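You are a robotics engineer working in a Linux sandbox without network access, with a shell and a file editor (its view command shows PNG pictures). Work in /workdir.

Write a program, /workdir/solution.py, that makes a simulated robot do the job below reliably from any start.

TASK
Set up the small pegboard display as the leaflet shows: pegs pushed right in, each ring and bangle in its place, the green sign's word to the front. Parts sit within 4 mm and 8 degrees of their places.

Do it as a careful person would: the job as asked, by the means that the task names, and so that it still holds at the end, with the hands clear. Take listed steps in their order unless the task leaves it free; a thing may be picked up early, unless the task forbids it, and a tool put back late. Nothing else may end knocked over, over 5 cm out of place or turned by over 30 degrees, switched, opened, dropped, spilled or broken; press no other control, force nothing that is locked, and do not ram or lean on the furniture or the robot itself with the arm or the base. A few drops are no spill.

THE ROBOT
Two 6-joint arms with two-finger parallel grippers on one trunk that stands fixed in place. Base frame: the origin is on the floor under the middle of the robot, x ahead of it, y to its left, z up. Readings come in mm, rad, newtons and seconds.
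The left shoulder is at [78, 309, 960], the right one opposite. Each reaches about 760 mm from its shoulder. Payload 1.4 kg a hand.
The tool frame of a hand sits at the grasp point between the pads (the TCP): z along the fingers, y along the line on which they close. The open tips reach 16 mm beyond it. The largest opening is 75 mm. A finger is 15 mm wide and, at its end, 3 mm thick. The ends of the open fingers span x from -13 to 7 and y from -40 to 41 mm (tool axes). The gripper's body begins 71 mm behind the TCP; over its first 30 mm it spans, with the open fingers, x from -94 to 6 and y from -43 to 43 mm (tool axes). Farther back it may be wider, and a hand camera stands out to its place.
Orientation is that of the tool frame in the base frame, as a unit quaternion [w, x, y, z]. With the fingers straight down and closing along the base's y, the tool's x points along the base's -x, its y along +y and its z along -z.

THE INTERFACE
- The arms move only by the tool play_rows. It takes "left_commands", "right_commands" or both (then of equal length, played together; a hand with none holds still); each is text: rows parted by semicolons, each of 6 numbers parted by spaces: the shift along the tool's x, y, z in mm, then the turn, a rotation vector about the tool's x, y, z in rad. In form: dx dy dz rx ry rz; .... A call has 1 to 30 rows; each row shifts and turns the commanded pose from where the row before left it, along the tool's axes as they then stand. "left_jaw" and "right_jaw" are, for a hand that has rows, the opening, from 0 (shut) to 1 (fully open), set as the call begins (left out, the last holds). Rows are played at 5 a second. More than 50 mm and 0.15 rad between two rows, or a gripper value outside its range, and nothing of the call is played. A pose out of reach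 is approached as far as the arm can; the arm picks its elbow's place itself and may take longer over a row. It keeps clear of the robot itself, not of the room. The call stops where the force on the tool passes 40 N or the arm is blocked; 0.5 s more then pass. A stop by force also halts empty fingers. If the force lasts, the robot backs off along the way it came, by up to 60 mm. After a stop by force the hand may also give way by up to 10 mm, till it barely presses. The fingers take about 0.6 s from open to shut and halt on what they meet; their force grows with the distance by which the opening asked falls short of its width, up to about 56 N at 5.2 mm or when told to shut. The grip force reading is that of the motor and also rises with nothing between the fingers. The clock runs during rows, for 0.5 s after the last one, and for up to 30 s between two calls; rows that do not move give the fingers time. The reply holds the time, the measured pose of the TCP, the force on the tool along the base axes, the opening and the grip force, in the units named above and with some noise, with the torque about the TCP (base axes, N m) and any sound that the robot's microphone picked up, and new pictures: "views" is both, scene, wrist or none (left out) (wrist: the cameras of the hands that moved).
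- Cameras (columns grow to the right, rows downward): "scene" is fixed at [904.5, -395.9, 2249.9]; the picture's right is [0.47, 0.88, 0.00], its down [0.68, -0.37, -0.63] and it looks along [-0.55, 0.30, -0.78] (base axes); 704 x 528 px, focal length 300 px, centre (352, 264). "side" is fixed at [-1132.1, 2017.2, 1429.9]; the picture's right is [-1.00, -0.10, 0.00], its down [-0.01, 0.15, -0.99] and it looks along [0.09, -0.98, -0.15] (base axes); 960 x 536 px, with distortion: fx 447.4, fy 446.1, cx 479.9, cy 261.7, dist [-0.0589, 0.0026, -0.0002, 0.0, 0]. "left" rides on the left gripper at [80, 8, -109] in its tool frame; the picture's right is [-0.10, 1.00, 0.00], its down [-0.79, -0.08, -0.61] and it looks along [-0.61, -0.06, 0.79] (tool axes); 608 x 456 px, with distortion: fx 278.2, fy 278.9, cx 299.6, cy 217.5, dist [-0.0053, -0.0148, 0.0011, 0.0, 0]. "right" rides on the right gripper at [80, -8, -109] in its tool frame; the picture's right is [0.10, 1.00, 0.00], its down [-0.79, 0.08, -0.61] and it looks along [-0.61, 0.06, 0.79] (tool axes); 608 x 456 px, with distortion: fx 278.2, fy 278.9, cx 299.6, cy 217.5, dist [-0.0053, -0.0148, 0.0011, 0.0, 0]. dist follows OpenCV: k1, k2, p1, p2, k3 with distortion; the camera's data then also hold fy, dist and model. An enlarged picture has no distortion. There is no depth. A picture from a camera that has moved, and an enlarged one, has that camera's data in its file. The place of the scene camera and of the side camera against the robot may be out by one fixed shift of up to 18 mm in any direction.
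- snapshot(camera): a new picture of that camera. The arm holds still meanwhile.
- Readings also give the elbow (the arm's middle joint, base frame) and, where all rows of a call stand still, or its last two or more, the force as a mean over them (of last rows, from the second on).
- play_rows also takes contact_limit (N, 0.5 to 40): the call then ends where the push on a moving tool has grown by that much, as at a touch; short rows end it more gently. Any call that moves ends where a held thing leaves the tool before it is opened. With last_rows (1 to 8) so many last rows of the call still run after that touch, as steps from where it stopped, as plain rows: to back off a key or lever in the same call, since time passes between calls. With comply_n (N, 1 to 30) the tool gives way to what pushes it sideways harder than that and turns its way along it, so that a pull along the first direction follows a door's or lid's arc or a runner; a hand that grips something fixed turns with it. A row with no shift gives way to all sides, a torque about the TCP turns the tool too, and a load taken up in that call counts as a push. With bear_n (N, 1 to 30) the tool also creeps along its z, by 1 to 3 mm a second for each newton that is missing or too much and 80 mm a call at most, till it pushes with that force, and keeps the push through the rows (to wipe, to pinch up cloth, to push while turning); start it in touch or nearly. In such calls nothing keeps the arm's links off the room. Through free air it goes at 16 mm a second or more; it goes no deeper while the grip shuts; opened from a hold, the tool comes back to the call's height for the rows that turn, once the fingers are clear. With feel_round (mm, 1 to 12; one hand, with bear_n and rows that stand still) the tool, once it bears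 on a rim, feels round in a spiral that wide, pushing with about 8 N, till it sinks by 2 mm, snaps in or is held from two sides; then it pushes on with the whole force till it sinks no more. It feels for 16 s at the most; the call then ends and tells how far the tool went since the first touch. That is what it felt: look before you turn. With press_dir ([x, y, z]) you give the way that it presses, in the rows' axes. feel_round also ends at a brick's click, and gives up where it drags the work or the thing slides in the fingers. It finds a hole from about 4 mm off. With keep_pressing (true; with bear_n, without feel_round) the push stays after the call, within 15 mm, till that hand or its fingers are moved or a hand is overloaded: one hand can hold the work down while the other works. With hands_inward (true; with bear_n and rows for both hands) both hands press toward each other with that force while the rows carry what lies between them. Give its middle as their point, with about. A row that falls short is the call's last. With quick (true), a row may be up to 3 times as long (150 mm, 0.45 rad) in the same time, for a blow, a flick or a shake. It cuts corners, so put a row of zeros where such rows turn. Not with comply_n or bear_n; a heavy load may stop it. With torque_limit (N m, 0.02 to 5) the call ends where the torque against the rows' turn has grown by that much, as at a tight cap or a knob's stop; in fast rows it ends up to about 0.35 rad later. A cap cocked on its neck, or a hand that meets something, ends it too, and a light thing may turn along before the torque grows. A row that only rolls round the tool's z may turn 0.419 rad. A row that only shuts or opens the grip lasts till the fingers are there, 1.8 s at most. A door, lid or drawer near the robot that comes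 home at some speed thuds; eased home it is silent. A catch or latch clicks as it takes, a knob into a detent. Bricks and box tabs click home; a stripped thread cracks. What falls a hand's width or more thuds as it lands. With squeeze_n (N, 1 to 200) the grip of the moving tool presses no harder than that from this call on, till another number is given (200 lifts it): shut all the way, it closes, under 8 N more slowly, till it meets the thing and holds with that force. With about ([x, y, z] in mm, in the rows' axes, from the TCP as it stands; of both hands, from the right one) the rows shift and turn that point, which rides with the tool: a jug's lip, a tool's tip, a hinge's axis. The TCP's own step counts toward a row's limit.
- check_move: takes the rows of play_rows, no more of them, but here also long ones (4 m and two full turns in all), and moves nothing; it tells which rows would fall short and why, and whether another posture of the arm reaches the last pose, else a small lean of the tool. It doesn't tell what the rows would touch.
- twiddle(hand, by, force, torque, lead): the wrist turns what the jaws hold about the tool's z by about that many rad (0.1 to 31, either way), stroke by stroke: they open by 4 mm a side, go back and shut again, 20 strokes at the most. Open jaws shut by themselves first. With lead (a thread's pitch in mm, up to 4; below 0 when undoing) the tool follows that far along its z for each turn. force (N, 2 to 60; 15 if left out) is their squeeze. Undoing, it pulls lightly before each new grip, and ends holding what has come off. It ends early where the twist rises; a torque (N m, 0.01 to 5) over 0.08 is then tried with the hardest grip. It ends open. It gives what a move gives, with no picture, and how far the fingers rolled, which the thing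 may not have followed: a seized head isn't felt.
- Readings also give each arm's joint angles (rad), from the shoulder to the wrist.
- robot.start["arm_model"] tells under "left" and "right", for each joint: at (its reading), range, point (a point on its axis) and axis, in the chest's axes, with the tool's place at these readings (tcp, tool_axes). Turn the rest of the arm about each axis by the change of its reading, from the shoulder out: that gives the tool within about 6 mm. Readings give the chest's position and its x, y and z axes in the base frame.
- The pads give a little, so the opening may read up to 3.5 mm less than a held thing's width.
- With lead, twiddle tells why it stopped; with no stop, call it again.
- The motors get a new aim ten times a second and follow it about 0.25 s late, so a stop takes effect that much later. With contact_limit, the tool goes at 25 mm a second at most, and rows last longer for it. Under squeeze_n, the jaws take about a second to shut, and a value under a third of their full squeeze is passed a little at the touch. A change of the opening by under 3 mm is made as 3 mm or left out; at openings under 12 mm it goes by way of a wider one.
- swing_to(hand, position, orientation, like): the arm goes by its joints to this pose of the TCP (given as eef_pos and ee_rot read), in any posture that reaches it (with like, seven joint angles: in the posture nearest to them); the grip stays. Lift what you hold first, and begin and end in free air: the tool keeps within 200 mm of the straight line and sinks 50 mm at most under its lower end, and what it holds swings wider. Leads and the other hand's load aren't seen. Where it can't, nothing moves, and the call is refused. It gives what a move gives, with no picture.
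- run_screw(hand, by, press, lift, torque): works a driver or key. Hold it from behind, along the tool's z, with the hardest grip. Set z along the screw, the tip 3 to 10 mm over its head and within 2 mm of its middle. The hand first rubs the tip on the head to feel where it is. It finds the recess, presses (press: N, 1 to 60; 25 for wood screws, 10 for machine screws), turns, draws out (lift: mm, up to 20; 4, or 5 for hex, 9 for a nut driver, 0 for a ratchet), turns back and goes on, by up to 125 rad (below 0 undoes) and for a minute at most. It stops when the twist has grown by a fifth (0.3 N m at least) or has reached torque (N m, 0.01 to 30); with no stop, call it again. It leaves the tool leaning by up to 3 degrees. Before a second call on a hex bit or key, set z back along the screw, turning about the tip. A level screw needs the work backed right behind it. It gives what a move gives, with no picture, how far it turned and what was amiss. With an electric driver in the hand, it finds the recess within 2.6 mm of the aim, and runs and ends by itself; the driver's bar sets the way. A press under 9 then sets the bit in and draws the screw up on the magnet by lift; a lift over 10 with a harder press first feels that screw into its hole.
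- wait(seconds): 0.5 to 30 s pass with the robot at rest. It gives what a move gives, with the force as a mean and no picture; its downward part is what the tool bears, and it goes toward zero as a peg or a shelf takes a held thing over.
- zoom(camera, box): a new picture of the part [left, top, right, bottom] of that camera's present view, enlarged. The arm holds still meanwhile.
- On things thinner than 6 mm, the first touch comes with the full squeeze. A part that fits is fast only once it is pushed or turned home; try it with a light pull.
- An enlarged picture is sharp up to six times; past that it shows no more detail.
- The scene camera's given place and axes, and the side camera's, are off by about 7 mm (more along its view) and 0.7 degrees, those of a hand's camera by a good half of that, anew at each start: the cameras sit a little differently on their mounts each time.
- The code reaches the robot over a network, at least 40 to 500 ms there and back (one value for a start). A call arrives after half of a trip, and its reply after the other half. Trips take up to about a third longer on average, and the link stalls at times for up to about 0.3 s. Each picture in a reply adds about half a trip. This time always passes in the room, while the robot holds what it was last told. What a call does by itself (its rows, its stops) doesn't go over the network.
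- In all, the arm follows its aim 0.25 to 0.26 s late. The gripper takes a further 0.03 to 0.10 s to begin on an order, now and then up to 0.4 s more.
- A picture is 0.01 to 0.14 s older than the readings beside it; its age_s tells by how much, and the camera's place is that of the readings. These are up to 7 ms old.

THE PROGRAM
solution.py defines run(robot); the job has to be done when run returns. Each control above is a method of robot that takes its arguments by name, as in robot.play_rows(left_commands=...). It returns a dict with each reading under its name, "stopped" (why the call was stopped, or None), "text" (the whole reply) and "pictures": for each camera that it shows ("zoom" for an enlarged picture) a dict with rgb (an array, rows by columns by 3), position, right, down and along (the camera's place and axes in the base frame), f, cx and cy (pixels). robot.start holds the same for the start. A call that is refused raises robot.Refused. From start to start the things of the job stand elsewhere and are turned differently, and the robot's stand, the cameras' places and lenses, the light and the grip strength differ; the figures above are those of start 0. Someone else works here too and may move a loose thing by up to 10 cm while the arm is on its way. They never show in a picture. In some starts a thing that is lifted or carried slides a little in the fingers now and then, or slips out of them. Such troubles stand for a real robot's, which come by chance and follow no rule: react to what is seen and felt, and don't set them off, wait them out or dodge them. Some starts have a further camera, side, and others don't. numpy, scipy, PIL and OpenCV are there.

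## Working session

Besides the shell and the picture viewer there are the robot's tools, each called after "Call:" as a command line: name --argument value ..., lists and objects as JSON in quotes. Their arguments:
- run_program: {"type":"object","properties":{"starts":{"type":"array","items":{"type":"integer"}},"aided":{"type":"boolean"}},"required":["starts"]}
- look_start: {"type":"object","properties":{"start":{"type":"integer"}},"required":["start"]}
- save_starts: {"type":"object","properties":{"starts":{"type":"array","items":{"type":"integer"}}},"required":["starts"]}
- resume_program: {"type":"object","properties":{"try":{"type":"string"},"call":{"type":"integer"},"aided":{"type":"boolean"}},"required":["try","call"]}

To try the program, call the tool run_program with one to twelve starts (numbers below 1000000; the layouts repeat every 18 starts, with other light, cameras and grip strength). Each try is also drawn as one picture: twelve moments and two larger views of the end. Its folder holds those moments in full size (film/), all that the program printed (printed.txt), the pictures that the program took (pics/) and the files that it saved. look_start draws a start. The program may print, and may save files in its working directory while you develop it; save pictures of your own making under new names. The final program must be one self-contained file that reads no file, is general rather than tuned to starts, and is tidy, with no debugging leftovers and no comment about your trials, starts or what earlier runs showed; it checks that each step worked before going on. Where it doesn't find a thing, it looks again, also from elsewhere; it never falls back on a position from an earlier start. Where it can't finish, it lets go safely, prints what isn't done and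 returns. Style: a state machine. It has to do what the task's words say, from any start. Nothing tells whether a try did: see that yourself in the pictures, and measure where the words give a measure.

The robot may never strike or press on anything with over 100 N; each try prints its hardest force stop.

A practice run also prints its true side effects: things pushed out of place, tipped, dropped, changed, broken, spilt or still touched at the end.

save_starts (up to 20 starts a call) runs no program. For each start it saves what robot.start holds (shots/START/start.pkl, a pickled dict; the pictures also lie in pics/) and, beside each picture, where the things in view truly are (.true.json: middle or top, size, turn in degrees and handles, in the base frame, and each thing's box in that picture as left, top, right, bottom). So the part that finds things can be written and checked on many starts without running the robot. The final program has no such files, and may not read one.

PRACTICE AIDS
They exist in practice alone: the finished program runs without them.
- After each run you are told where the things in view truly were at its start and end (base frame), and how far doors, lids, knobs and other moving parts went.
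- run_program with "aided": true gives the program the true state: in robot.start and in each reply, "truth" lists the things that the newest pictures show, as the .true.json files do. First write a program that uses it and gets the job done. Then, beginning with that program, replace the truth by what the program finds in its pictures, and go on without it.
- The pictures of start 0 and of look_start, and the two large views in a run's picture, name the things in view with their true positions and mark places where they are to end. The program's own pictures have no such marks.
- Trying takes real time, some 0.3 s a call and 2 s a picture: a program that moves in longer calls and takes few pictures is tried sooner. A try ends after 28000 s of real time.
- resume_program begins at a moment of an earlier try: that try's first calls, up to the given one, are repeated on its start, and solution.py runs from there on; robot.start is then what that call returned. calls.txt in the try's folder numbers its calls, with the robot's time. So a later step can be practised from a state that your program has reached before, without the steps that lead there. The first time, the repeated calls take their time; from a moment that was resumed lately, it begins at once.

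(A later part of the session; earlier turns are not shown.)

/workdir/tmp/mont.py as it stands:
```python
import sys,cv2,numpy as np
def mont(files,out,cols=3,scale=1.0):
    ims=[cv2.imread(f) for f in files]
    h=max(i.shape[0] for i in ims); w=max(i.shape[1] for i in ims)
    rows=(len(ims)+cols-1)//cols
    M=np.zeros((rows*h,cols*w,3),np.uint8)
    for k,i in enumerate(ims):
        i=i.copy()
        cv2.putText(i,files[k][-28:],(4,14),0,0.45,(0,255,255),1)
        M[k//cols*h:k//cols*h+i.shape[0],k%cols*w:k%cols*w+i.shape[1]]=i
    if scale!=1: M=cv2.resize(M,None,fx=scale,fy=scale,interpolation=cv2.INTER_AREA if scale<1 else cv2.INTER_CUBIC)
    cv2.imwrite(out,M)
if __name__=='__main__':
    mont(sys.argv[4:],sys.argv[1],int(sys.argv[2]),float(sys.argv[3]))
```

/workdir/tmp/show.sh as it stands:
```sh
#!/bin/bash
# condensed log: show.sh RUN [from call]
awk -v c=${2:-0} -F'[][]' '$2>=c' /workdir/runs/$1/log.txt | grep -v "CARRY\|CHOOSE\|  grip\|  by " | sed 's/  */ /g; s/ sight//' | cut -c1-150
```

```bash
cd /workdir; cat dev/core.py
```

```text
import cv2
import numpy as np
from scipy.optimize import least_squares
from scipy.spatial.transform import Rotation

TABLE = 740.0
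UP = np.array([0.0, 0.0, 1.0])
CORNERS = np.array([(x, y, z) for x in (-1, 1) for y in (-1, 1) for z in (-1, 1)], float)


# ---------------------------------------------------------------- geometry

def pose(R=None, p=None):
    T = np.eye(4)
    if R is not None:
        T[:3, :3] = R
    if p is not None:
        T[:3, 3] = p
    return T


def shift(x=0.0, y=0.0, z=0.0):
    return pose(p=[x, y, z])


def rot(vector):
    return cv2.Rodrigues(np.asarray(vector, float))[0]


def log(R):
    return Rotation.from_matrix(R).as_rotvec()


def turn(axis, degrees):
    return pose(rot(np.eye(3)["xyz".index(axis)] * np.radians(degrees)))


def inv(T):
    return np.linalg.inv(T)


def apply(T, points):
    return np.asarray(points, float) @ T[:3, :3].T + T[:3, 3]


def moved(T, by):
    """The pose T shifted along the base axes."""
    return pose(p=by) @ T


def unit(v):
    return v / np.maximum(np.linalg.norm(v, axis=-1, keepdims=True), 1e-9)


def wrap(angle):
    return (angle + np.pi) % (2 * np.pi) - np.pi


def yaw_of(T):
    return np.degrees(np.arctan2(T[1, 0], T[0, 0]))


def angle_between(a, b):
    return np.degrees(np.arccos(np.clip(unit(a) @ unit(b), -1, 1)))


def differ(A, B, distance, degrees):
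    """Whether two poses are farther apart than a distance or an angle."""
    return np.linalg.norm((A - B)[:3, 3]) > distance or np.linalg.norm(log(A[:3, :3].T @ B[:3, :3])) > np.radians(degrees)


def hand(heading, pitch, roll=0.0):
    """Tool orientation: fingers leaning by pitch from straight down toward the heading."""
    return turn("z", heading) @ turn("y", 180 - pitch) @ turn("z", roll)


def between(A, B, step=4.0, angle=0.03):
    """Poses on the straight way from A (left out) to B."""
    w, d = log(A[:3, :3].T @ B[:3, :3]), B[:3, 3] - A[:3, 3]
    n = max(1, int(np.ceil(max(np.linalg.norm(d) / step, np.linalg.norm(w) / angle))))
    return [pose(A[:3, :3] @ rot(w * k / n), A[:3, 3] + d * k / n) for k in range(1, n + 1)]


# ---------------------------------------------------------------- kinematics

JOINTS = [0, 1, 3, 4, 5, 6]
LOW = np.array([-2.5, -1.535, 0.30, -1.535, 0.035, -2.059])
HIGH = np.array([2.5, 2.059, 3.054, 1.535, 3.106, 2.059])
SHOULDER, UPPER, FOREARM, CRANK, WRIST, REACH, OFFSET = 20.0, 264.0, 252.2, 0.2402, 74.0, 166.4, 44.0


def chain(base, q):
    """Joint points, joint axes and tool pose for joint angles q (..., 6) of an arm with this base pose."""
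    q = np.asarray(q, float)
    c, s = np.cos(q[..., :1]), np.sin(q[..., :1])
    out, side = np.concatenate([c, s, 0 * c], -1), np.concatenate([-s, c, 0 * c], -1)

    def lean(a):
        return out * np.sin(a)[..., None] + UP * np.cos(a)[..., None]

    a = q[..., 1] + q[..., 2] + q[..., 3]
    shoulder = SHOULDER * out
    elbow = shoulder + UPPER * lean(q[..., 1])
    knuckle = elbow + FOREARM * lean(q[..., 1] + q[..., 2] - CRANK)
    z1, x1 = lean(a), lean(a + np.pi / 2)
    wrist = knuckle + WRIST * z1
    c, s = np.sin(q[..., 4:5]), -np.cos(q[..., 4:5])
    y1, z = side * c + z1 * s, z1 * c - side * s
    c, s = np.cos(q[..., 5:]), np.sin(q[..., 5:])
    x, y = x1 * c + y1 * s, y1 * c - x1 * s
    T = np.zeros(q.shape[:-1] + (4, 4))
    T[..., :3, :] = np.stack([x, y, z, wrist + REACH * z + OFFSET * x], -1)
    T[..., 3, 3] = 1
    points = np.stack([0 * out, shoulder, elbow, knuckle, wrist, wrist], -2)
    return apply(base, points), np.stack([UP + 0 * out, side, side, side, x1, z], -2) @ base[:3, :3].T, base @ T


def forward(base, q):
    return chain(base, q)[2]


def jacobian(base, q, point=None):
    points, axes, T = chain(base, q)
    point = T[:3, 3] if point is None else point
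    return np.vstack([np.cross(axes, point - points).T, axes.T])


def inverse(base, T):
    """Joint angles for tool poses T (..., 4, 4); out of reach they break the elbow's limit."""
    T = inv(base) @ T
    x, z = T[..., :3, 0], T[..., :3, 2]
    w = T[..., :3, 3] - REACH * z - OFFSET * x
    q0 = np.arctan2(w[..., 1], w[..., 0])
    out = np.stack([np.cos(q0), np.sin(q0), 0 * q0], -1)
    side = np.cross(UP, out)
    b = np.arcsin(np.clip(-(z * side).sum(-1), -1, 1))
    a = np.arctan2((z * out).sum(-1), z[..., 2])
    z1 = out * np.sin(a)[..., None] + UP * np.cos(a)[..., None]
    y1 = side * np.cos(b)[..., None] + z1 * np.sin(b)[..., None]
    q5 = np.arctan2((x * y1).sum(-1), (x * np.cross(side, z1)).sum(-1))
    k = w - WRIST * z1
    r, h = (k * out).sum(-1) - SHOULDER, k[..., 2]
    bend = np.arccos(np.clip((r * r + h * h - UPPER ** 2 - FOREARM ** 2) / (2 * UPPER * FOREARM), -1, 1))
    q1 = np.arctan2(r, h) - np.arctan2(FOREARM * np.sin(bend), UPPER + FOREARM * np.cos(bend))
    return np.stack([q0, q1, bend + CRANK, wrap(a - q1 - bend - CRANK), b + np.pi / 2, q5], -1)


def slack(q):
    """Distance in rad from the nearest joint limit; the stretched elbow counts as one."""
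    return np.minimum(q - LOW - [0, 0, 0.15, 0, 0.1, 0], HIGH - q - [0, 0, 0, 0, 0.1, 0]).min(-1)


def gravity(base, q):
    """Torque (N m) of the arm's own weight on each joint."""
    points, axes, T = chain(base, q)
    tool = T[..., :3, 3] - 30 * T[..., :3, 0] - 100 * T[..., :3, 2]
    middles = [(points[..., i, :] + points[..., i + 1, :]) / 2 for i in range(1, 5)] + [tool]
    torque = np.zeros(np.shape(q))
    for last, (mass, middle) in enumerate(zip((1.2, 1.0, 0.45, 0.4, 0.7), middles), 1):
        arm = np.cross(middle[..., None, :] - points, -9.81e-3 * mass * UP)
        torque += (arm * axes).sum(-1) * (np.arange(6) <= last)
    return torque


# ---------------------------------------------------------------- collision model

FIN = np.array([(-3, 12, 4), (2, 12, 4), (-8, 3, 5), (1, 3, 5), (-14, -9, 6), (0, -9, 6), (-22, -22, 7),
                (-2, -22, 7), (-32, -37, 9), (-3, -37, 9), (-50, -53, 11), (-27, -55, 11), (-5, -55, 11),
                (-82, -67, 12), (-62, -65, 12)], float)
PALM = np.array([(x, y, -82, 13) for x in (-82, -58, -32, -7) for y in (-31, 0, 31)]
                + [(-44, 0, -115, 32), (-44, 0, -150, 32), (-44, 0, -180, 32), (-82, 0, -102, 15),
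                   (20, 0, -105, 13), (55, 0, -115, 13), (96, 0, -126, 24)], float)


def hand_balls(gap):
    """Spheres (x, y, z, radius) in the tool frame that stand for the gripper and its camera."""
    fins = [np.c_[FIN[:, 0], s * (gap / 2 + FIN[:, 2] * 0.9 - 2), FIN[:, 1:]] for s in (-1, 1)]
    return np.vstack(fins + [PALM])


def arm_balls(base, q, balls):
    """Centres (..., n, 3) and radii of the arm's spheres together with the tool's spheres."""
    points, axes, T = chain(base, q)
    shoulder, elbow, knuckle, wrist = (points[..., i, :] for i in (1, 2, 3, 4))
    links = ([shoulder + (elbow - shoulder) * t for t in (0.1, 0.4, 0.7, 1.0)]
             + [elbow + (knuckle - elbow) * t for t in (0.25, 0.5, 0.75, 1.0)]
             + [wrist - 62 * axes[..., 4, :], (wrist + knuckle) / 2 - 45 * axes[..., 4, :]])
    tool = np.einsum("...ij,nj->...ni", T[..., :3, :3], balls[:, :3]) + T[..., None, :3, 3]
    return np.concatenate([np.stack(links, -2), tool], -2), np.r_[[45] * 4, [40] * 4, 42, 30, balls[:, 3]]


class Box:
    """A solid box, given by the pose of its middle and its half size."""

    def __init__(self, T, half):
        self.pose, self.half = T, np.array(half, float)
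        span = np.abs(T[:3, :3]) @ self.half
        self.low, self.high = T[:3, 3] - span, T[:3, 3] + span

    def beyond(self, local):
        return np.abs(local) - self.half

    def distance(self, points):
        d = self.beyond((points - self.pose[:3, 3]) @ self.pose[:3, :3])
        return np.linalg.norm(np.maximum(d, 0), axis=-1) + np.minimum(d.max(-1), 0)

    def balls(self, radius):
        """Spheres that fill the solid."""
        radius = min(radius, max(self.half))
        ticks = [np.linspace(-1, 1, int(np.ceil(max(h - radius, 0) * 1.6 / radius)) + 1) * max(h - radius, 0)
                 for h in self.half]
        grid = apply(self.pose, np.stack(np.meshgrid(*ticks), -1).reshape(-1, 3))
        return np.c_[grid, np.full(len(grid), radius)][self.distance(grid) < 0]

    def crossing(self, eye, points):
        """Where the lines from the eye (0) to the points (1) enter and leave the box."""
        start = apply(inv(self.pose), eye)
        way = apply(inv(self.pose), points) - start
        way = np.where(np.abs(way) < 1e-9, 1e-9, way)
        a, b = (-self.half - start) / way, (self.half - start) / way
        return np.maximum(np.minimum(a, b).max(1), 0), np.minimum(np.maximum(a, b).min(1), 0.995)

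    def hides(self, eye, points):
        """Which points have the solid between them and the eye."""
        return np.less(*self.crossing(eye, points))


class Can(Box):
    """A cylinder about z, which may have a bore."""
    bore = -np.inf

    def bored(self, radius):
        self.bore = radius
        return self

    def beyond(self, local):
        r = np.hypot(local[..., 0], local[..., 1])
        return np.stack([np.maximum(r - self.half[0], self.bore - r), np.abs(local[..., 2]) - self.half[2]], -1)

    def hides(self, eye, points):
        hit = super().hides(eye, points)
        if hit.any():
            along = np.linspace(*self.crossing(eye, points[hit]), 24)[..., None]
            hit[hit] = (self.distance(eye + along * (points[hit] - eye)) < 0).any(0)
        return hit


def distances(centres, radii, solids):
    """Least distance of spheres (..., n) from each of the solids (..., k); far ones count as 30 mm away."""
    flat = centres.reshape(-1, len(radii), 3)
    low, high = flat.min(0) - radii[:, None] - 30, flat.max(0) + radii[:, None] + 30
    found = np.full(centres.shape[:-2] + (len(solids),), 30.0)
    for k, solid in enumerate(solids):
        near = np.all((solid.high > low) & (solid.low < high), 1)
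        if near.any():
            found[..., k] = (solid.distance(centres[..., near, :]) - radii[near]).min(-1)
    return found


def least_distance(centres, radii, solids):
    return distances(centres, radii, solids).min(-1, initial=30.0)


TRUNK = [Box(shift(0, 0, 830), (162, 520, 28)), Box(shift(-60, 0, 1200), (55, 70, 330)),
         Box(shift(60, 300, 900), (50, 50, 65)), Box(shift(60, -300, 900), (50, 50, 65))]


# ---------------------------------------------------------------- one arm

class Trouble(Exception):
    """A step could not be done as planned."""


BAND = np.array([3.0, 12.5, 6.0, 11.0, 7.5, 5.5]) / 1000
STIFFNESS = np.array([80.0, 80.0, 80.0, 10.0, 10.0, 10.0])
SWEEP = np.array([1.0, 1.0, 1.0, 0.7, 0.5, 0.3])


class Arm:
    """One arm. Poses given to it and taken from it are true ones: readings plus the calibrated errors."""

    def __init__(self, robot, name):
        self.robot, self.name = robot, name
        self.sign = 1 if name == "left" else -1
        self.base = self.stand = shift(60.0, 300.0 * self.sign, round(robot.start["chest position"][2]))
        self.offset, self.play, self.flex = np.zeros(6), np.zeros(6), np.zeros(6)
        self.bias, self.way = np.zeros(6), np.zeros(6)
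        self.other, self.read, self.grey = None, None, np.zeros(3)
        self.load, self.forces, self.routes, self.synchronous = np.zeros((0, 4)), {}, 0, True
        self.update(robot.start)
        self.command = forward(self.stand, self.read)
        picture = robot.start["pictures"][name]
        self.mount = inv(self.command) @ camera_pose(picture)

    def update(self, reply):
        q = np.array(reply[self.name + "_joint angles"])[JOINTS]
        if self.name == "left":
            q = q * [-1, 1, 1, 1, -1, -1] + [0, 0, 0, 0, np.pi, 0]
        w, x, y, z = reply[self.name + "_ee_rot"]
        T = forward(self.stand, q)
        miss = np.r_[reply[self.name + "_eef_pos"] - T[:3, 3],
                     log(Rotation.from_quat([x, y, z, w]).as_matrix() @ T[:3, :3].T)]
        weight = np.array([10, 10, 10, 1500, 1500, 1500.0])
        rows = np.vstack([jacobian(self.stand, q) * weight[:, None], np.eye(6) * 2500])
        q = q + np.linalg.lstsq(rows, np.r_[miss * weight, np.zeros(6)], rcond=None)[0]
        if self.read is not None:
            self.way = np.clip(self.way + (q - self.read) / 0.003, -1, 1)
        self.read = q
        self.gap = reply[self.name + "_finger_gap"]
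        self.force = np.array(reply.get(self.name + "_mean force", reply[self.name + "_force"]))

    def effort(self, q):
        """Joint torques (N m) for the forces that the tool is to exert: (point of the tool, force) by name."""
        points, axes, T = chain(self.base, q)
        torque = np.zeros(np.shape(q))
        for point, force in self.forces.values():
            torque += (np.cross((T[..., :3, :3] @ point + T[..., :3, 3])[..., None, :] - points, force) * axes).sum(-1)
        return torque / 1000

    def strain(self, q, way, effort=None):
        """The side of its backlash that each joint lies on, and the torque on it."""
        torque = gravity(self.base, q) - (self.effort(q) if effort is None else effort)
        return np.clip(torque / [0.1, 0.1, 0.1, 0.03, 0.03, 0.03] - way, -1, 1), torque

    def error(self, q, way, effort=None):
        side, torque = self.strain(q, way, effort)
        return self.offset + self.play * side + self.flex * torque

    def aim(self, read):
        """The command under which the joints stay at these readings."""
        return read + self.bias + self.effort(read) / STIFFNESS

    @property
    def lag(self):
        """How far the command lies beyond what holds the joints where they are."""
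        return inverse(self.stand, self.command) - self.aim(self.read)

    @property
    def q(self):
        return self.read + self.error(self.read, self.way)

    @property
    def pose(self):
        return forward(self.base, self.q)

    def to_read(self, q, way=0.0):
        return q - self.error(q, way)

    def solve(self, T):
        return inverse(self.base, T)

    def room(self, q):
        """How far true joint angles q are from the limits, which hold for the readings."""
        return slack(self.to_read(q))

    def clearances(self, q, solids, gap=None, load=None):
        """Distances (mm) of the arm and what it holds from the table, the trunk, its own shoulder and each solid."""
        balls = hand_balls(self.gap if gap is None else gap)
        centres, radii = arm_balls(self.base, q, np.vstack([balls, self.load if load is None else load]))
        table, others = (centres[..., 2] - radii).min(-1) - TABLE + 3, distances(centres, radii, solids)
        centres, radii = arm_balls(self.stand, self.to_read(q), balls)
        own = np.linalg.norm(centres[..., 10:, None, :] - centres[..., None, :2, :], axis=-1) - radii[10:, None] - radii[:2]
        robot = [table, least_distance(centres[..., 4:, :], radii[4:] + 14 * (radii[4:] > 35), TRUNK), own.min((-1, -2))]
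        return np.concatenate([np.stack(robot, -1), others], -1)

    def clearance(self, q, solids, gap=None, load=None):
        return self.clearances(q, solids, gap, load).min(-1)

    def apart(self, q, gap=None, load=None, other=None):
        """Least distance from the other arm."""
        load = self.load if load is None else load
        mine, r = arm_balls(self.base, q, np.vstack([hand_balls(self.gap if gap is None else gap), load]))
        o = self.other
        theirs, s = arm_balls(o.base, o.q if other is None else other, np.vstack([hand_balls(o.gap), o.load]))
        square = (mine ** 2).sum(-1)[..., None] + (theirs ** 2).sum(-1) - 2 * mine @ theirs.T
        return (np.sqrt(np.maximum(square, 0)) - r[:, None] - s).min((-1, -2))

    def route(self, goal, solids, margin=18.0, upright=None):
        """A free way through joint space to the goal, as a list of corners."""
        start = self.q

        def free(q):
            return np.c_[self.clearances(q, solids), self.apart(q) - 15]

        ends = np.array([start, goal])
        near = free(ends) - 2
        if upright is not None:
            least_upright = min(0.9, (forward(self.base, ends)[:, 2, :3] @ upright).min() - 0.05)

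        def advance(a, b):
            """The farthest free point on the straight way from a to b."""
            line = np.linspace(a, b, int(np.abs(b - a).max() / 0.025) + 2)
            for first in range(1, len(line), 24):
                q = line[first:first + 24]
                need = np.minimum(margin, (near + 60 * np.abs(q[:, None] - ends).max(-1, keepdims=True)).min(1))
                barred = np.any(free(q) < need, 1)
                if upright is not None:
                    barred |= forward(self.base, q)[:, 2, :3] @ upright < least_upright
                if barred.any():
                    return line[max(first + barred.argmax() - 3, 0)]
            return b

        def grow(tree, aim):
            way = min(tree, key=lambda w: np.linalg.norm((w[-1] - aim) * SWEEP))
            tree.append(way + [advance(way[-1], aim)])
            return tree[-1]

        def shortened(way):
            """Leaves out the corners that are not needed."""
            if len(way) < 3:
                return way
            k = next(k for k in range(len(way) - 1, 0, -1) if k == 1 or advance(way[0], way[k]) is way[k])
            return way[:1] + shortened(way[k:])

        if advance(start, goal) is goal:
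            return [goal]
        random = np.random.default_rng(self.routes)
        trees, self.routes = [[[start]], [[goal]]], self.routes + 1
        for spread in np.geomspace(0.15, 1.0, 24):
            vias = start + (goal - start) * random.uniform(0, 1, (60, 1)) + random.normal(0, spread, (60, 6))
            shifted = np.tile(forward(self.base, ends), (30, 1, 1))
            shifted[:, :3, 3] += random.normal((-50, 0, 120), 150, (60, 3)) * (spread + 0.15)
            vias = random.permutation(np.vstack([vias, self.solve(shifted)]))
            vias = vias[(self.room(vias) > 0.05) & (free(vias).min(1) > margin + 2)]
            for k, via in enumerate(vias[:30]):
                out = grow(trees[k % 2], via)
                back = grow(trees[1 - k % 2], out[-1])
                if back[-1] is out[-1]:
                    way = (out + back[-2::-1])[::1 - 2 * (k % 2)]
                    halves = [q for a, b in zip(way, way[1:]) for q in (a, (a + b) / 2)]
                    return shortened(halves + [goal])[1:]
            margin = max(margin - 0.5, 10.0)
        raise Trouble("no free way for the %s arm" % self.name)

    def rows(self, commands):
        """Text rows that take the commanded pose through the given commanded joint angles."""
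        text, self.played = [], [self.command]
        for T in forward(self.stand, np.clip(commands, LOW + 0.004, HIGH - 0.004)):
            step = inv(self.command) @ T
            row = np.r_[step[:3, 3].round(3), log(step[:3, :3]).round(6)]
            self.command = self.command @ pose(rot(row[3:]), row[:3])
            self.played.append(self.command)
            text.append(" ".join("%.6f" % v for v in row))
        return "; ".join(text)

    def spaced(self, commands, step, start=None):
        """Commanded joint angles, evenly spaced so that no row is longer than the step."""
        path = [inverse(self.stand, self.command) if start is None else start]
        for q in commands:
            path += list(np.linspace(path[-1], q, int(np.abs(q - path[-1]).max() / 0.01) + 2)[1:])
        path = np.array(path)
        T = forward(self.stand, path)
        travel = np.linalg.norm(np.diff(T[:, :3, 3], axis=0), axis=1) / step
        swing = np.linalg.norm(np.diff(T[:, :3, :3], axis=0), axis=(1, 2)) / np.sqrt(2) / 0.12
        length = np.r_[0, np.cumsum(np.maximum(np.maximum(travel, swing), np.abs(np.diff(path, axis=0)).max(1) / 0.15))]
        n = max(1, int(np.ceil(length[-1])))
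        ticks = np.arange(1, n + 1, dtype=float)
        if n > 2:
            ticks = np.r_[0.4, ticks[:-1], n - 0.5, n - 0.15, n]
        return np.stack([np.interp(ticks * length[-1] / n, length, path[:, j]) for j in range(6)], -1)

    def primed(self, commands, step):
        """Like spaced, but the first command, which takes up the slack of the joints, gets rows of its own."""
        return np.vstack([self.spaced(commands[:1], 20.0), self.spaced(commands, step, commands[0])])

    def send(self, commands, **options):
        """Plays commanded joint angles; tells whether all of them ran."""
        if "jaw" in options:
            options[self.name + "_jaw"] = float(np.clip(options.pop("jaw") / 75.0, 0, 1))
        for first in range(0, len(commands), 30):
            options[self.name + "_commands"] = self.rows(commands[first:first + 30])
            try:
                reply = self.robot.play_rows(**options)
            except self.robot.Refused as refusal:
                self.command = self.played[0]
                raise Trouble("the %s arm refuses: %s" % (self.name, refusal))
            if not self.take(reply):
                return False
        return True

    def take(self, reply):
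        self.update(reply)
        self.other.update(reply)
        self.reply = reply
        if reply["stopped"] or "reach" in reply["text"]:
            self.command, self.synchronous = forward(self.stand, self.read), False
            return False
        return True

    def synchronise(self):
        """After a stop the robot's commanded pose is known only roughly; this sets it to the one that is noted."""
        x, y, z, w = Rotation.from_matrix(self.command[:3, :3]).as_quat()
        try:
            reply = self.robot.swing_to(hand=self.name, position=self.command[:3, 3].tolist(), orientation=[w, x, y, z],
                                        like=self.reply[self.name + "_joint angles"])
        except self.robot.Refused:
            return
        self.synchronous = self.take(reply)

    def lead(self, path):
        """Commands for the start and the end of each step of a path: each joint is led in the way that it goes."""
        way, last, commands = self.way.copy(), self.q, []
        for q in path:
            way = np.clip(way + (q - last) / 0.003, -1, 1)
            commands += [self.aim(self.to_read(end, way)) + BAND * way for end in (last, q)]
            last = q
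        return commands, way

    def follow(self, path, step=35.0, learn=0.5, **options):
        """Moves through true joint angles; tells whether it got to the end without a stop."""
        dense = [self.q]
        for q in path:
            dense += list(np.linspace(dense[-1], q, int(np.abs(q - dense[-1]).max() / 0.03) + 2)[1:])
        commands, way = self.lead(dense[1:])
        before = self.read
        if not self.send(self.primed(commands, step), **options):
            return False
        sure = (np.abs(way) == 1) & (np.abs(self.read - before) > 0.01)
        self.bias += np.where(sure, learn * (self.lag - BAND * way), 0)
        self.way = np.where(sure, way, self.way)
        return True

    def line(self, goal, step=20.0, **options):
        """Moves the tool straight to a pose."""
        path = self.solve(np.array(between(self.pose, goal, 8.0, 0.05)))
        if self.room(path).min() < min(-0.02, self.room(self.q) - 0.02):
            raise Trouble("the %s arm does not reach" % self.name)
        return self.follow(path, step, **options)

    def go(self, goal, solids, step=40.0, **options):
        """Moves by a free way to a pose or to true joint angles."""
        goal = self.solve(goal) if np.ndim(goal) == 2 else np.asarray(goal, float)
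        if self.room(goal) < -0.02:
            raise Trouble("the %s arm does not reach" % self.name)
        self.escape(solids)
        if not self.follow(self.route(goal, solids, **options), step) or self.short_of(forward(self.base, goal)):
            raise Trouble("the %s arm was held up on its way" % self.name)
        if not self.synchronous and self.clearance(self.q, solids) > 15:
            self.synchronise()

    def short_of(self, goal):
        return np.linalg.norm(self.pose[:3, 3] - goal[:3, 3]) > 28

    def escape(self, solids):
        """Steps straight away from what the arm is touching or nearly touching."""
        for _ in range(4):
            T = self.pose
            ways = unit(np.array([UP, -T[:3, 2], UP - T[:3, 2], (-1, 0, 0), (-1, 0, 1), (0, 1, 1), (0, -1, 1), (1, 0, 1)]))
            q = self.solve(np.array([[moved(T, d * way) for d in (0, 5, 10, 16)] for way in ways]))
            free = np.minimum(self.clearance(q, solids), 12) - 100 * (self.room(q) < min(0, self.room(self.q)) - 0.01)
            k = int(free.sum(1).argmax())
            if free[k, 0] > 3 or free[k, -1] < free[k, 0] + 2 or not self.line(moved(T, 16 * ways[k]), 8.0):
                return

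    def rest(self, rows=0, **options):
        """Takes the lead off all joints, so that friction holds the arm where it is, and waits for some rows."""
        return self.send(list(self.spaced([self.aim(self.read)], 10.0)) + [self.aim(self.read)] * rows, **options)

    def settle(self, goal, point=(0, 0, 0), tolerance=0.7, lever=40.0, weights=None, tries=14):
        """Nudges single joints until a point of the tool is where the goal pose has it."""
        scale = np.diag([1, 1, 1, lever, lever, lever])
        if weights is not None:
            scale[:3, :3] = weights
        extra, misses = np.full(6, -0.002), []
        for _ in range(tries):
            T = self.pose
            here = apply(T, point)
            miss = scale @ np.r_[apply(goal, point) - here, log(goal[:3, :3] @ T[:3, :3].T)]
            misses.append(np.linalg.norm(miss))
            if misses[-1] < tolerance or (len(misses) > 4 and min(misses[-4:]) > max(0.8 * misses[-5], 2.0)):
                break
            rows = scale @ jacobian(self.base, self.q, here)
            choices = []
            for mask in SUBSETS:
                step = np.zeros(6)
                step[mask] = np.linalg.lstsq(rows[:, mask], miss, rcond=None)[0]
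                noise = (0.0012 * np.linalg.norm(rows[:, mask])) ** 2
                choices.append((np.sum((miss - rows @ step) ** 2) + 0.5 * noise + 1e3 * step @ step, step))
            step = min(choices, key=lambda c: c[0])[1]
            way, before = np.sign(step), self.read
            backlash = self.error(before, np.where(way == 0, self.way, way)) - self.error(before, self.way)
            commands = [self.aim(before + part - backlash) + way * (BAND + extra) for part in (0, step)]
            if not self.send(self.primed(commands, 10.0)):
                return np.inf
            went = (self.read - before) * way
            short = np.abs(step - backlash) - went
            extra += np.where(way != 0, np.clip(np.where(went < 0.0005, 0.002, 0.5 * short), -0.002, 0.003), 0)
            self.bias += np.where((way != 0) & (went > 0.001), 0.25 * (self.lag - BAND * way), 0)
        else:
            T = self.pose
            miss = scale @ np.r_[apply(goal, point) - apply(T, point), log(goal[:3, :3] @ T[:3, :3].T)]
        return np.linalg.norm(miss)

    def grip(self, gap, squeeze=200, rows=5):
        """Sets the fingers while the arm stands still."""
        self.rest(rows, jaw=gap, squeeze_n=squeeze)


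SUBSETS = [np.array([bool(n >> j & 1) for j in range(6)]) for n in range(1, 64)]


def camera_pose(picture):
    axes = np.array([picture["right"], picture["down"], picture["along"]]).T
    return pose(Rotation.from_matrix(axes).as_matrix(), picture["position"])
```

```bash
cd /workdir; bash tmp/show.sh 068_start113 808 | grep -v settle | head -70; ls runs/068_start113/
```

```text
[808] CHECK cone 1620s
[811] board sup 0.94/0.96 n 125 d [0.3 0.3 0.4] [-0.2 0.2 -0. ] err [ 1.4 -0.5 -0.1]
[811] shelf sup 0.88/0.88 n 224 d [ 0.1 -0.5 -0.6] [-0. -0.5 -0.2] err [ 1.6 -0.6 0.3]
[811] cone sup 0.86/0.86 n 163 d [ 1.2 -0.4 0.1] [-0.1 0.9 -0. ] err [ 0.5 -0.9 -0.3]
[811] misfit 1.2 mm 0.9 deg [ 1.03 -0.67 0.07]
[811] PICK cone 1629s
[816] cone sup 0.98/0.94 n 109 d [ 1.1 0.4 -0. ] [-0.6 -0.1 -0.3] err [0.4 0.6 0.4]
[819] cone sup 0.97/0.97 n 117 d [-0.2 -0.1 0. ] [ 0.1 -0. 0.1] err [0.2 0.5 0.4]
[832] cone held sup 0.98/0.94 n 65 d [ 0.3 0.2 -0.2] [ 0.1 -1.7 -0.1] err [0.1 0.3 0.9]
[832] PLACE cone 1658s
[835] cone held sup 0.96/0.96 n 71 d [ 1.6 -0.2 -1.6] [-0.6 -6.3 0.3] err [-2.4 -2.5 2.1]
[838] cone held sup 1.00/1.00 n 71 d [-0.1 0. -0.1] [ 0.1 0.6 -0. ] err [-2.1 -2.5 2.1]
[844] cone held sup 0.97/0.94 n 71 d [-0.4 0.1 0.4] [ 0. 0.6 -0. ] err [-1.2 -1.6 2.4]
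[860] cone sup 1.00/0.96 n 101 d [ 1.4 -0. 0.7] [-0. 0.2 0. ] err [0.4 0.3 0.7]
[860] PICK ring 1695s
[864] ring sup 0.99/0.99 n 136 d [0.5 0.8 0.8] [-0.2 -0.7 -0.4] err [0.5 0.8 0.1]
[867] ring sup 0.97/0.97 n 131 d [-0.1 0.1 0.4] [-0.2 -0.7 -0.5] err [0.4 0.9 0.5]
[874] ring held sup 0.94/0.96 n 72 d [0.3 0.2 0.5] [ 0.1 -0.3 -0.1] err [0.6 0.7 0.4]
[874] PLACE ring 1713s
[877] cone sup 1.00/0.93 n 90 d [-0.1 0.1 -0. ] [ 0. -0.1 -0. ] err [0.3 0.5 0.7]
[877] ring held sup 0.93/0.94 n 71 d [ 0.2 -0. -0.3] [ 0.2 0.2 -0.1] err [ 0.4 -0.6 1.3]
[880] cone sup 0.97/0.93 n 88 d [ 0.3 -1. 0.3] [-0.1 -0. 0. ] err [ 0.6 -0.5 1.1]
[880] ring held sup 0.94/0.93 n 72 d [ 0.1 -0. -0.2] [-0.1 0. 0. ] err [ 0.2 -0.7 0.7]
[885] cone sup 0.98/0.94 n 90 d [-0.5 0.2 0.2] [-0. 0.1 -0. ] err [ 0.2 -0.4 1.3]
[885] ring held sup 0.92/0.92 n 72 d [-0. -0. -0.] [-0.1 0.1 0.1] err [ 0.5 -1. 1. ]
[909] CHECK ring 1758s
[911] cone sup 0.85/0.85 n 169 d [ 0.9 0.3 -0.7] [-0.1 0.1 0. ] err [ 1.1 -0.1 0.5]
[911] ring sup 0.92/0.87 n 103 d [ 0.1 0.3 -0.4] [-0.4 0.5 0. ] err [1.2 0.2 0.2]
[911] misfit 0.4 mm 0.6 deg [ 0.08 0.26 -0.36]
[911] PICK cone 1759s
[916] cone sup 0.85/0.85 n 135 d [-0.8 -0.2 0.1] [ 0.1 0.1 -0.1] err [ 0.3 -0.3 0.6]
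[919] cone sup 0.79/0.79 n 134 d [-0. 0.1 0.5] [-0.1 0.2 0.1] err [ 0.3 -0.2 1.2]
[933] cone held sup 0.98/0.98 n 93 d [ 0.9 0.7 -0.9] [0.4 0.2 0.2] err [-0.1 -0.1 1.7]
[933] PLACE cone 1782s
[937] board sup 1.00/0.97 n 38 d [-1.1 -0.8 -0.3] [ 0.1 -0.3 -0.1] err [ 0.3 -1.2 -0.3]
[937] shelf sup 0.91/0.85 n 140 d [-0.2 0.5 -0.5] [-0.1 1.1 0.1] err [ 0.5 -0.7 -0.7]
[937] cone held sup 0.82/0.82 n 83 d [-0.6 -0.2 -1.7] [-0.3 -5.9 -0.2] err [-1.1 -2. 2.9]
[940] board sup 0.98/0.88 n 43 d [ 0.4 0.2 -0.1] [ 0.1 -0.1 0. ] err [ 0.7 -1. -0.4]
[940] shelf sup 0.76/0.90 n 106 d [-0.5 -0. -0. ] [ 0.1 -0. 0.1] err [ 0.4 -0.5 -0.9]
[940] cone held FAILED sup 0.00/0.00 n 0 d [0. 0. 0.] [0. 0. 0.] err [-1. -1.9 2.5]
[944] board sup 0.98/0.81 n 42 d [ 0.2 0.2 -0.2] [ 0. -0. 0.1] err [ 0.9 -0.8 -0.6]
[944] shelf sup 0.80/0.91 n 99 d [-0.1 0. -0.2] [ 0.1 0.1 -0.1] err [ 0.5 -0.3 -1.3]
[944] cone held FAILED sup 0.00/0.00 n 0 d [0. 0. 0.] [0. 0. 0.] err [-0.8 -1.4 1.9]
[953] TROUBLE the cone does not come down to its place ['place', 'lower']
[953] RECOVER cone 1823s
[958] cone held sup 0.85/0.85 n 84 d [-0.1 -0. 1. ] [-1. 3. -1.2] err [-2. -3.5 1.8]
[958] PLACE cone 1835s
[962] board sup 1.00/1.00 n 41 d [-4.3 -1.3 -0. ] [ 0.2 -0.3 0.2] err [ 0.6 -2.2 -0.6]
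[962] shelf sup 0.88/0.85 n 145 d [-5.2 0.1 -0.2] [ 0.2 0.3 -4.1] err [ 0.1 -1.6 -1.5]
[962] cone held sup 0.77/0.77 n 90 d [ 0.1 -0.2 1.1] [0.3 2.8 0.4] err [-1. -2.3 1.3]
[965] board sup 0.83/0.76 n 58 d [0.2 0.5 0.1] [-0.2 0.4 -0.1] err [ 0.8 -1.7 -0.5]
[965] shelf sup 0.78/0.95 n 76 d [ 0.4 0. -0.3] [ 0.2 -0.7 0.8] err [ 0.5 -1.1 -1.4]
[965] cone held FAILED sup 0.00/0.00 n 0 d [0. 0. 0.] [0. 0. 0.] err [ 0.2 -1.5 1. ]
[970] board sup 0.98/0.88 n 58 d [-0.3 -0.6 0.1] [-0.1 0.1 -0.2] err [ 0.5 -2.3 -0.4]
[970] shelf sup 0.77/0.94 n 78 d [ 0.1 0.1 -0.2] [ 0.2 -0. 0. ] err [ 0.3 -1.6 -1.5]
[970] cone held FAILED sup 0.00/0.00 n 0 d [0. 0. 0.] [0. 0. 0.] err [ 0. -2.1 0.7]
[990] CHECK cone 1885s
[993] board sup 0.95/0.90 n 99 d [-1.4 -1.3 -0. ] [ 0.4 -0.1 -0.2] err [-0.8 -3.6 -0.4]
[993] shelf sup 0.87/0.82 n 171 d [ 0.3 -0.1 0.6] [ 1.3 -2.1 0.2] err [-0.5 -2.4 -0.8]
[993] cone sup 0.71/0.71 n 167 d [-0.8 -0.1 -0. ] [-1.5 -0.7 0. ] err [-1.3 -2. -0.7]
[993] misfit 0.8 mm 1.6 deg [-0.79 0.12 0.05]
[993] INSPECT orange 1892s
[998] board sup 0.93/0.89 n 368 d [0.9 1.2 0.7] [-0.4 -0.2 0.2] err [ 0.1 -2.3 0.3]
[1001] board sup 0.95/0.98 n 444 d [ 1.2 2.5 -0.5] [0.1 0.1 0.4] err [ 1.2 0.1 -0.2]
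[1005] peg sup 0.77/0.84 n 93 d [-1.1 0.9 -0.7] [ 0.5 -1.7 -2.3] err [0.3 0.2 0.5]
[1009] peg sup 0.77/0.78 n 184 d [-7.3 -0. -1.8] [ 0.9 -3.2 -3.2] err [ 0.9 0.6 -0.1]
[1013] peg sup 0.71/0.70 n 329 d [0.3 0.1 0.2] [-0. 0.1 -0.9] err [2. 0.5 0.2]
[1017] peg sup 0.72/0.73 n 268 d [-0.5 -0.2 0.4] [-0.1 0.3 0.6] err [1.6 0.4 0.4]
[1021] peg sup 0.72/0.75 n 272 d [-0.5 0.8 0.2] [-0.1 0.3 -0.8] err [1.1 1.5 0.6]
[1025] peg sup 0.76/0.84 n 171 d [0.4 0.1 0.1] [ 0. -0. -0.1] err [2.9 0.6 0.2]
calls.txt
film
film.png
log.pkl
log.txt
marks
pics
printed.txt
s0080.jpg
s0083.jpg
s0095.jpg
s0100.jpg
s0103.jpg
s0115.jpg
s0120.jpg
s0123.jpg
s0136.jpg
s0139.jpg
s0146.jpg
s0164.jpg
s0170.jpg
s0175.jpg
s0178.jpg
s0186.jpg
s0189.jpg
s0193.jpg
s0206.jpg
s0209.jpg
s0212.jpg
s0215.jpg
s0225.jpg
s0229.jpg
s0236.jpg
s0240.jpg
s0246.jpg
s0250.jpg
s0255.jpg
s0259.jpg
s0264.jpg
s0267.jpg
s0270.jpg
s0282.jpg
s0287.jpg
s0290.jpg
s0298.jpg
s0301.jpg
s0305.jpg
s0315.jpg
s0318.jpg
s0321.jpg
s0324.jpg
s0330.jpg
s0333.jpg
s0344.jpg
s0350.jpg
s0353.jpg
s0361.jpg
s0364.jpg
s0368.jpg
s0380.jpg
s0383.jpg
s0386.jpg
s0390.jpg
s0393.jpg
s0403.jpg
s0406.jpg
s0417.jpg
s0422.jpg
s0425.jpg
s0442.jpg
s0445.jpg
s0449.jpg
s0461.jpg
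s0464.jpg
s0467.jpg
s0470.jpg
s0475.jpg
s0478.jpg
s0492.jpg
s0497.jpg
s0500.jpg
s0507.jpg
s0510.jpg
s0514.jpg
s0523.jpg
s0526.jpg
s0529.jpg
s0532.jpg
s0537.jpg
s0540.jpg
s0552.jpg
s0557.jpg
s0560.jpg
s0570.jpg
s0573.jpg
s0577.jpg
s0588.jpg
s0591.jpg
s0594.jpg
s0601.jpg
s0604.jpg
s0610.jpg
s0613.jpg
s0624.jpg
s0628.jpg
s0631.jpg
s0638.jpg
s0641.jpg
s0645.jpg
s0654.jpg
s0658.jpg
s0661.jpg
s0680.jpg
s0684.jpg
s0687.jpg
s0699.jpg
s0703.jpg
s0706.jpg
s0710.jpg
s0723.jpg
s0727.jpg
s0730.jpg
s0738.jpg
s0741.jpg
s0744.jpg
s0748.jpg
s0772.jpg
s0777.jpg
s0780.jpg
s0788.jpg
s0792.jpg
s0795.jpg
s0811.jpg
s0816.jpg
s0819.jpg
s0832.jpg
s0835.jpg
s0838.jpg
s0844.jpg
s0860.jpg
s0864.jpg
s0867.jpg
s0874.jpg
s0877.jpg
s0880.jpg
s0885.jpg
s0911.jpg
s0916.jpg
s0919.jpg
s0933.jpg
s0937.jpg
s0940.jpg
s0944.jpg
s0958.jpg
s0962.jpg
s0965.jpg
s0970.jpg
s0993.jpg
s0998.jpg
s1001.jpg
s1005.jpg
s1009.jpg
s1013.jpg
s1017.jpg
s1021.jpg
s1025.jpg
s1029.jpg
s1033.jpg
s1037.jpg
s1041.jpg
s1045.jpg
sights
solution.py
static.pkl
```

```bash
cd /workdir; bash tmp/show.sh 068_start113 1025 | grep -v settle | head -30; cat tmp/tru.py; python tmp/tru.py 068_start113 peg 930 1000 | head -40; python tmp/mont.py tmp/m.png 3 0.8 runs/068_start113/s09{33,37,40,44,62,93}.jpg
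```

```text
[1025] peg sup 0.76/0.84 n 171 d [0.4 0.1 0.1] [ 0. -0. -0.1] err [2.9 0.6 0.2]
[1029] shelf sup 0.93/0.93 n 338 d [-0. -0.2 0.6] [ 0.1 -0.2 -0. ] err [ 1.3 0.4 -0.2]
[1033] cone sup 0.78/0.78 n 301 d [-2.2 -0.5 -0.5] [-0.5 -1.4 -0. ] err [ 0.7 0.8 -0.1]
[1037] ring sup 0.89/0.92 n 201 d [ 0.3 -0.3 0.4] [ 0.1 -1.5 -0. ] err [ 1.1 0.4 -0.2]
[1041] cone sup 0.76/0.76 n 329 d [ 0.3 0.3 -0. ] [ 0.8 -0.9 -0. ] err [ 1. 1.2 -0. ]
[1045] ring sup 0.87/0.94 n 211 d [ 0.1 -0.2 0.2] [-2.1 -3.1 0. ] err [ 2. 0.8 -0.2]
[1045] inspect board 1.1/1 peg 2.5/4 peg 8.4/6 peg 1.1/2 peg 0.6/2 peg 1.1/2 peg 1.4/2 shelf 5.5/7 ring 0.4/1 cone 1.4/1 ring 0.3/4 cone 0.6/2
[1045] CHECK peg 1940s
[1045] TROUBLE no camera gets the view that is needed ['check', 'view_from']
[1045] misfit 8.4 mm 6.2 deg [-7.55 2.07 -3.01]
[1045] RECOVER peg 1943s
[1045] CHECK peg 1943s
[1045] TROUBLE no camera gets the view that is needed ['check', 'view_from']
[1045] misfit 8.4 mm 6.2 deg [-7.55 2.07 -3.01]
[1045] RECOVER peg 1945s
[1045] CHECK peg 1945s
[1045] TROUBLE no camera gets the view that is needed ['check', 'view_from']
[1045] misfit 8.4 mm 6.2 deg [-7.55 2.07 -3.01]
[1045] RECOVER peg 1947s
[1045] CHECK peg 1947s
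[1045] TROUBLE no camera gets the view that is needed ['check', 'view_from']
[1045] misfit 8.4 mm 6.2 deg [-7.55 2.07 -3.01]
[1045] RECOVER peg 1949s
[1045] CHECK peg 1949s
[1045] TROUBLE no camera gets the view that is needed ['check', 'view_from']
[1045] misfit 8.4 mm 6.2 deg [-7.55 2.07 -3.01]
[1045] RECOVER peg 1951s
"true offsets of all mounted things in the board's frame"
import sys,pickle; sys.path.insert(0,'/workdir/dev')
from job import *
np.set_printoptions(precision=1,suppress=True,linewidth=200)
def places():
    d={'display peg':[peg_place(h) for h in PEG_HOLES],'ring shelf':[SHELF_PLACE],'ring cone':[SHELF_PLACE@r for r in RECESSES],
       'wide band ring':[SHELF_PLACE@r@RING_PLACE for r in RECESSES],'resin bangle':[bangle_place(c) for c in BANGLE_HOLES],'header sign':[SIGN_PLACE]}
    return {k:np.array([T[:3,3] for T in v]) for k,v in d.items()}
def offsets(truth):
    f=[t for t in truth if t['name']=='display foot']; b=[t for t in truth if t['name']=='small pegboard']
    if not f or not b: return []
    B=pose(p=b[0]['centre'])@turn('z',(f[0]['yaw']+180)%180-90)
    out=[]
    for t in truth:
        if t['name'] in places() and 'centre' in t:
            p=apply(inv(B),t['centre']); d=p-places()[t['name']]; k=np.linalg.norm(d,axis=1).argmin()
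            if np.linalg.norm(d[k])<15: out.append((t['name'],k,d[k]))
    return out
if __name__=='__main__':
    for e in pickle.load(open('/workdir/runs/%s/log.pkl'%sys.argv[1],'rb')):
        if e['r'].get('truth') and int(sys.argv[3])<=e['n']<=int(sys.argv[4]):
            o=[x for x in offsets(e['r']['truth']) if sys.argv[2] in x[0]]
            if o: print(e['n'],*['%d%s'%(k,d) for _,k,d in o])
930 0[-0.5  0.  -2.5] 1[ 0.1 -0.1 -2.5] 2[-0.1  0.  -1.5] 3[-2.5  0.6 -1.5] 4[-1.8  0.5 -1.5] 5[-1.1  0.3 -1.5]
931 0[-0.5  0.  -2.5] 1[ 0.1 -0.1 -2.5] 2[-0.1  0.  -1.5] 3[-2.5  0.6 -1.5] 4[-1.8  0.5 -1.5] 5[-1.1  0.3 -1.5]
932 0[-0.5  0.  -2.5] 1[ 0.1 -0.1 -2.5] 2[-0.1  0.  -1.5] 3[-2.5  0.6 -1.5] 4[-1.8  0.5 -1.5] 5[-1.1  0.3 -1.5]
933 0[-0.5  0.  -2.5] 1[ 0.1 -0.1 -2.5] 2[-0.1  0.  -1.5] 3[-2.5  0.6 -1.5] 4[-1.8  0.5 -1.5] 5[-1.1  0.3 -1.5]
934 0[-0.5  0.  -2.5] 1[ 0.1 -0.1 -2.5] 2[-0.1  0.  -1.5] 3[-2.5  0.6 -1.5] 4[-1.8  0.5 -1.5] 5[-1.1  0.3 -1.5]
935 0[-0.5  0.  -2.5] 1[ 0.1 -0.1 -2.5] 2[-0.1  0.  -1.5] 3[-2.5  0.6 -1.5] 4[-1.8  0.5 -1.5] 5[-1.1  0.3 -1.5]
936 0[-0.5  0.  -2.5] 1[ 0.1 -0.1 -2.5] 2[-0.1  0.  -1.5] 3[-2.5  0.6 -1.5] 4[-1.8  0.5 -1.5] 5[-1.1  0.3 -1.5]
937 0[-0.5  0.  -2.5] 1[ 0.1 -0.1 -2.5] 2[-0.1  0.  -1.5] 3[-2.5  0.6 -1.5] 4[-1.8  0.5 -1.5] 5[-1.1  0.3 -1.5]
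938 0[-0.5  0.  -2.5] 1[ 0.1 -0.1 -2.5] 2[-0.1  0.  -1.5] 3[-2.5  0.6 -1.5] 4[-1.8  0.5 -1.5] 5[-1.1  0.3 -1.5]
939 0[-0.5  0.  -2.5] 1[ 0.1 -0.1 -2.5] 2[-0.1  0.  -1.5] 3[-2.5  0.6 -1.5] 4[-1.8  0.5 -1.5] 5[-1.1  0.3 -1.5]
940 0[-0.5  0.  -2.5] 1[ 0.1 -0.1 -2.5] 2[-0.1  0.  -1.5] 3[-2.5  0.6 -1.5] 4[-1.8  0.5 -1.5] 5[-1.1  0.3 -1.5]
941 0[-0.5  0.  -2.5] 1[ 0.1 -0.1 -2.5] 2[-0.1  0.  -1.5] 3[-2.5  0.6 -1.5] 4[-1.8  0.5 -1.5] 5[-1.1  0.3 -1.5]
942 0[-0.5  0.  -2.5] 1[ 0.1 -0.1 -2.5] 2[-0.1  0.  -1.5] 3[-2.5  0.6 -1.5] 4[-1.8  0.5 -1.5] 5[-1.1  0.3 -1.5]
943 0[-0.5  0.  -2.5] 1[ 0.1 -0.1 -2.5] 2[-0.1  0.  -1.5] 3[-2.5  0.6 -1.5] 4[-1.8  0.5 -1.5] 5[-1.1  0.3 -1.5]
944 0[-0.5  0.  -2.5] 1[ 0.1 -0.1 -2.5] 2[-0.1  0.  -1.5] 3[-2.5  0.6 -1.5] 4[-1.8  0.5 -1.5] 5[-1.1  0.3 -1.5]
945 0[-0.5  0.  -2.5] 1[ 0.1 -0.1 -2.5] 2[-0.1  0.  -1.5] 3[-2.5  0.6 -1.5] 4[-1.8  0.5 -1.5] 5[-1.1  0.3 -1.5]
946 0[-0.5  0.  -2.5] 1[ 0.1 -0.1 -2.5] 2[-0.1  0.  -1.5] 3[-2.5  0.6 -1.5] 4[-1.8  0.5 -1.5] 5[-1.1  0.3 -1.5]
947 0[-0.5  0.  -2.5] 1[ 0.1 -0.1 -2.5] 2[-0.1  0.  -1.5] 3[-2.5  0.6 -1.5] 4[-1.8  0.5 -1.5] 5[-1.1  0.3 -1.5]
948 0[-0.5  0.  -2.5] 1[ 0.1 -0.1 -2.5] 2[-0.1  0.  -1.5] 3[-2.5  0.6 -1.5] 4[-1.8  0.5 -1.5] 5[-1.1  0.3 -1.5]
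949 0[-0.5  0.  -2.5] 1[ 0.1 -0.1 -2.5] 2[-0.1  0.  -1.5] 3[-2.5  0.6 -1.5] 4[-1.8  0.5 -1.5] 5[-1.1  0.3 -1.5]
950 0[-0.5  0.  -2.5] 1[ 0.1 -0.1 -2.5] 2[-0.1  0.  -1.5] 3[-1.5  0.3 -1.5] 4[-1.8  0.5 -1.5] 5[-1.1  0.3 -1.5]
951 0[-0.5  0.  -2.5] 1[ 0.1 -0.1 -2.5] 2[-0.1  0.  -1.5] 3[-2.5  0.6 -1.5] 4[-1.8  0.5 -1.5] 5[-1.1  0.3 -1.5]
952 0[-0.5  0.  -2.5] 1[ 0.1 -0.1 -2.5] 2[-0.1  0.  -1.5] 3[-2.5  0.6 -1.5] 4[-1.8  0.5 -1.5] 5[-1.1  0.3 -1.5]
953 0[-0.5  0.  -2.5] 1[ 0.1 -0.1 -2.5] 2[ 0.8 -0.3 -1.5] 3[-1.5  0.3 -1.5] 4[-0.8  0.2 -1.5] 5[ 0.1  1.  -1.5]
954 0[-0.5  0.  -2.5] 1[ 0.1 -0.1 -2.5] 2[ 0.8 -0.3 -1.5] 3[-1.5  0.3 -1.5] 4[-0.8  0.2 -1.5] 5[-0.1  0.  -1.5]
955 0[-0.5  0.  -2.5] 1[ 0.1 -0.1 -2.5] 2[-0.1  0.  -1.5] 3[-2.5  0.6 -1.5] 4[-1.8  0.5 -1.5] 5[-1.1  0.3 -1.5]
956 0[ 0.1  0.8 -2.5] 1[-5.6  2.3 -3.5] 2[-1.1 -0.7 -1.5] 3[-1.2  0.2 -1.5] 4[-1.1 -0.2 -1.5] 5[-1.7  0.6 -1.5]
957 0[ 0.1  0.8 -2.5] 1[-5.9  1.3 -3.5] 2[-1.1 -0.7 -1.5] 3[-1.2  0.2 -1.5] 4[-1.1 -0.2 -1.5] 5[-1.7  0.6 -1.5]
958 0[ 0.1  0.8 -2.5] 1[-5.9  1.3 -3.5] 2[-1.1 -0.7 -1.5] 3[-1.2  0.2 -1.5] 4[-1.1 -0.2 -1.5] 5[-1.7  0.6 -1.5]
959 0[ 0.1  0.8 -2.5] 1[-6.8  1.6 -3.5] 2[-1.1 -0.7 -1.5] 3[-1.2  0.2 -1.5] 4[-1.1 -0.2 -1.5] 5[-1.7  0.6 -1.5]
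960 0[ 0.1  0.8 -2.5] 1[-6.8  1.6 -3.5] 2[-1.1 -0.7 -1.5] 3[-1.2  0.2 -1.5] 4[-1.1 -0.2 -1.5] 5[-1.7  0.6 -1.5]
961 0[ 0.1  0.8 -2.5] 1[-6.8  1.6 -3.5] 2[-1.1 -0.7 -1.5] 3[-1.2  0.2 -1.5] 4[-1.1 -0.2 -1.5] 5[-1.7  0.6 -1.5]
962 0[ 0.1  0.8 -2.5] 1[-6.8  1.6 -3.5] 2[-1.1 -0.7 -1.5] 3[-1.2  0.2 -1.5] 4[-1.1 -0.2 -1.5] 5[-1.7  0.6 -1.5]
963 0[ 0.1  0.8 -2.5] 1[-6.8  1.6 -3.5] 2[-1.1 -0.7 -1.5] 3[-1.2  0.2 -1.5] 4[-1.1 -0.2 -1.5] 5[-1.7  0.6 -1.5]
964 0[ 0.1  0.8 -2.5] 1[-6.8  1.6 -3.5] 2[-1.1 -0.7 -1.5] 3[-1.2  0.2 -1.5] 4[-1.1 -0.2 -1.5] 5[-1.7  0.6 -1.5]
965 0[ 0.1  0.8 -2.5] 1[-6.8  1.6 -3.5] 2[-1.1 -0.7 -1.5] 3[-1.2  0.2 -1.5] 4[-1.1 -0.2 -1.5] 5[-1.7  0.6 -1.5]
966 0[ 0.1  0.8 -2.5] 1[-6.8  1.6 -3.5] 2[-1.1 -0.7 -1.5] 3[-1.2  0.2 -1.5] 4[-1.1 -0.2 -1.5] 5[-1.7  0.6 -1.5]
967 0[ 0.1  0.8 -2.5] 1[-6.8  1.6 -3.5] 2[-1.1 -0.7 -1.5] 3[-1.2  0.2 -1.5] 4[-1.1 -0.2 -1.5] 5[-1.7  0.6 -1.5]
968 0[ 0.1  0.8 -2.5] 1[-6.8  1.6 -3.5] 2[-1.1 -0.7 -1.5] 3[-1.2  0.2 -1.5] 4[-1.1 -0.2 -1.5] 5[-1.7  0.6 -1.5]
969 0[ 0.1  0.8 -2.5] 1[-6.8  1.6 -3.5] 2[-1.1 -0.7 -1.5] 3[-1.2  0.2 -1.5] 4[-1.1 -0.2 -1.5] 5[-1.7  0.6 -1.5]
```

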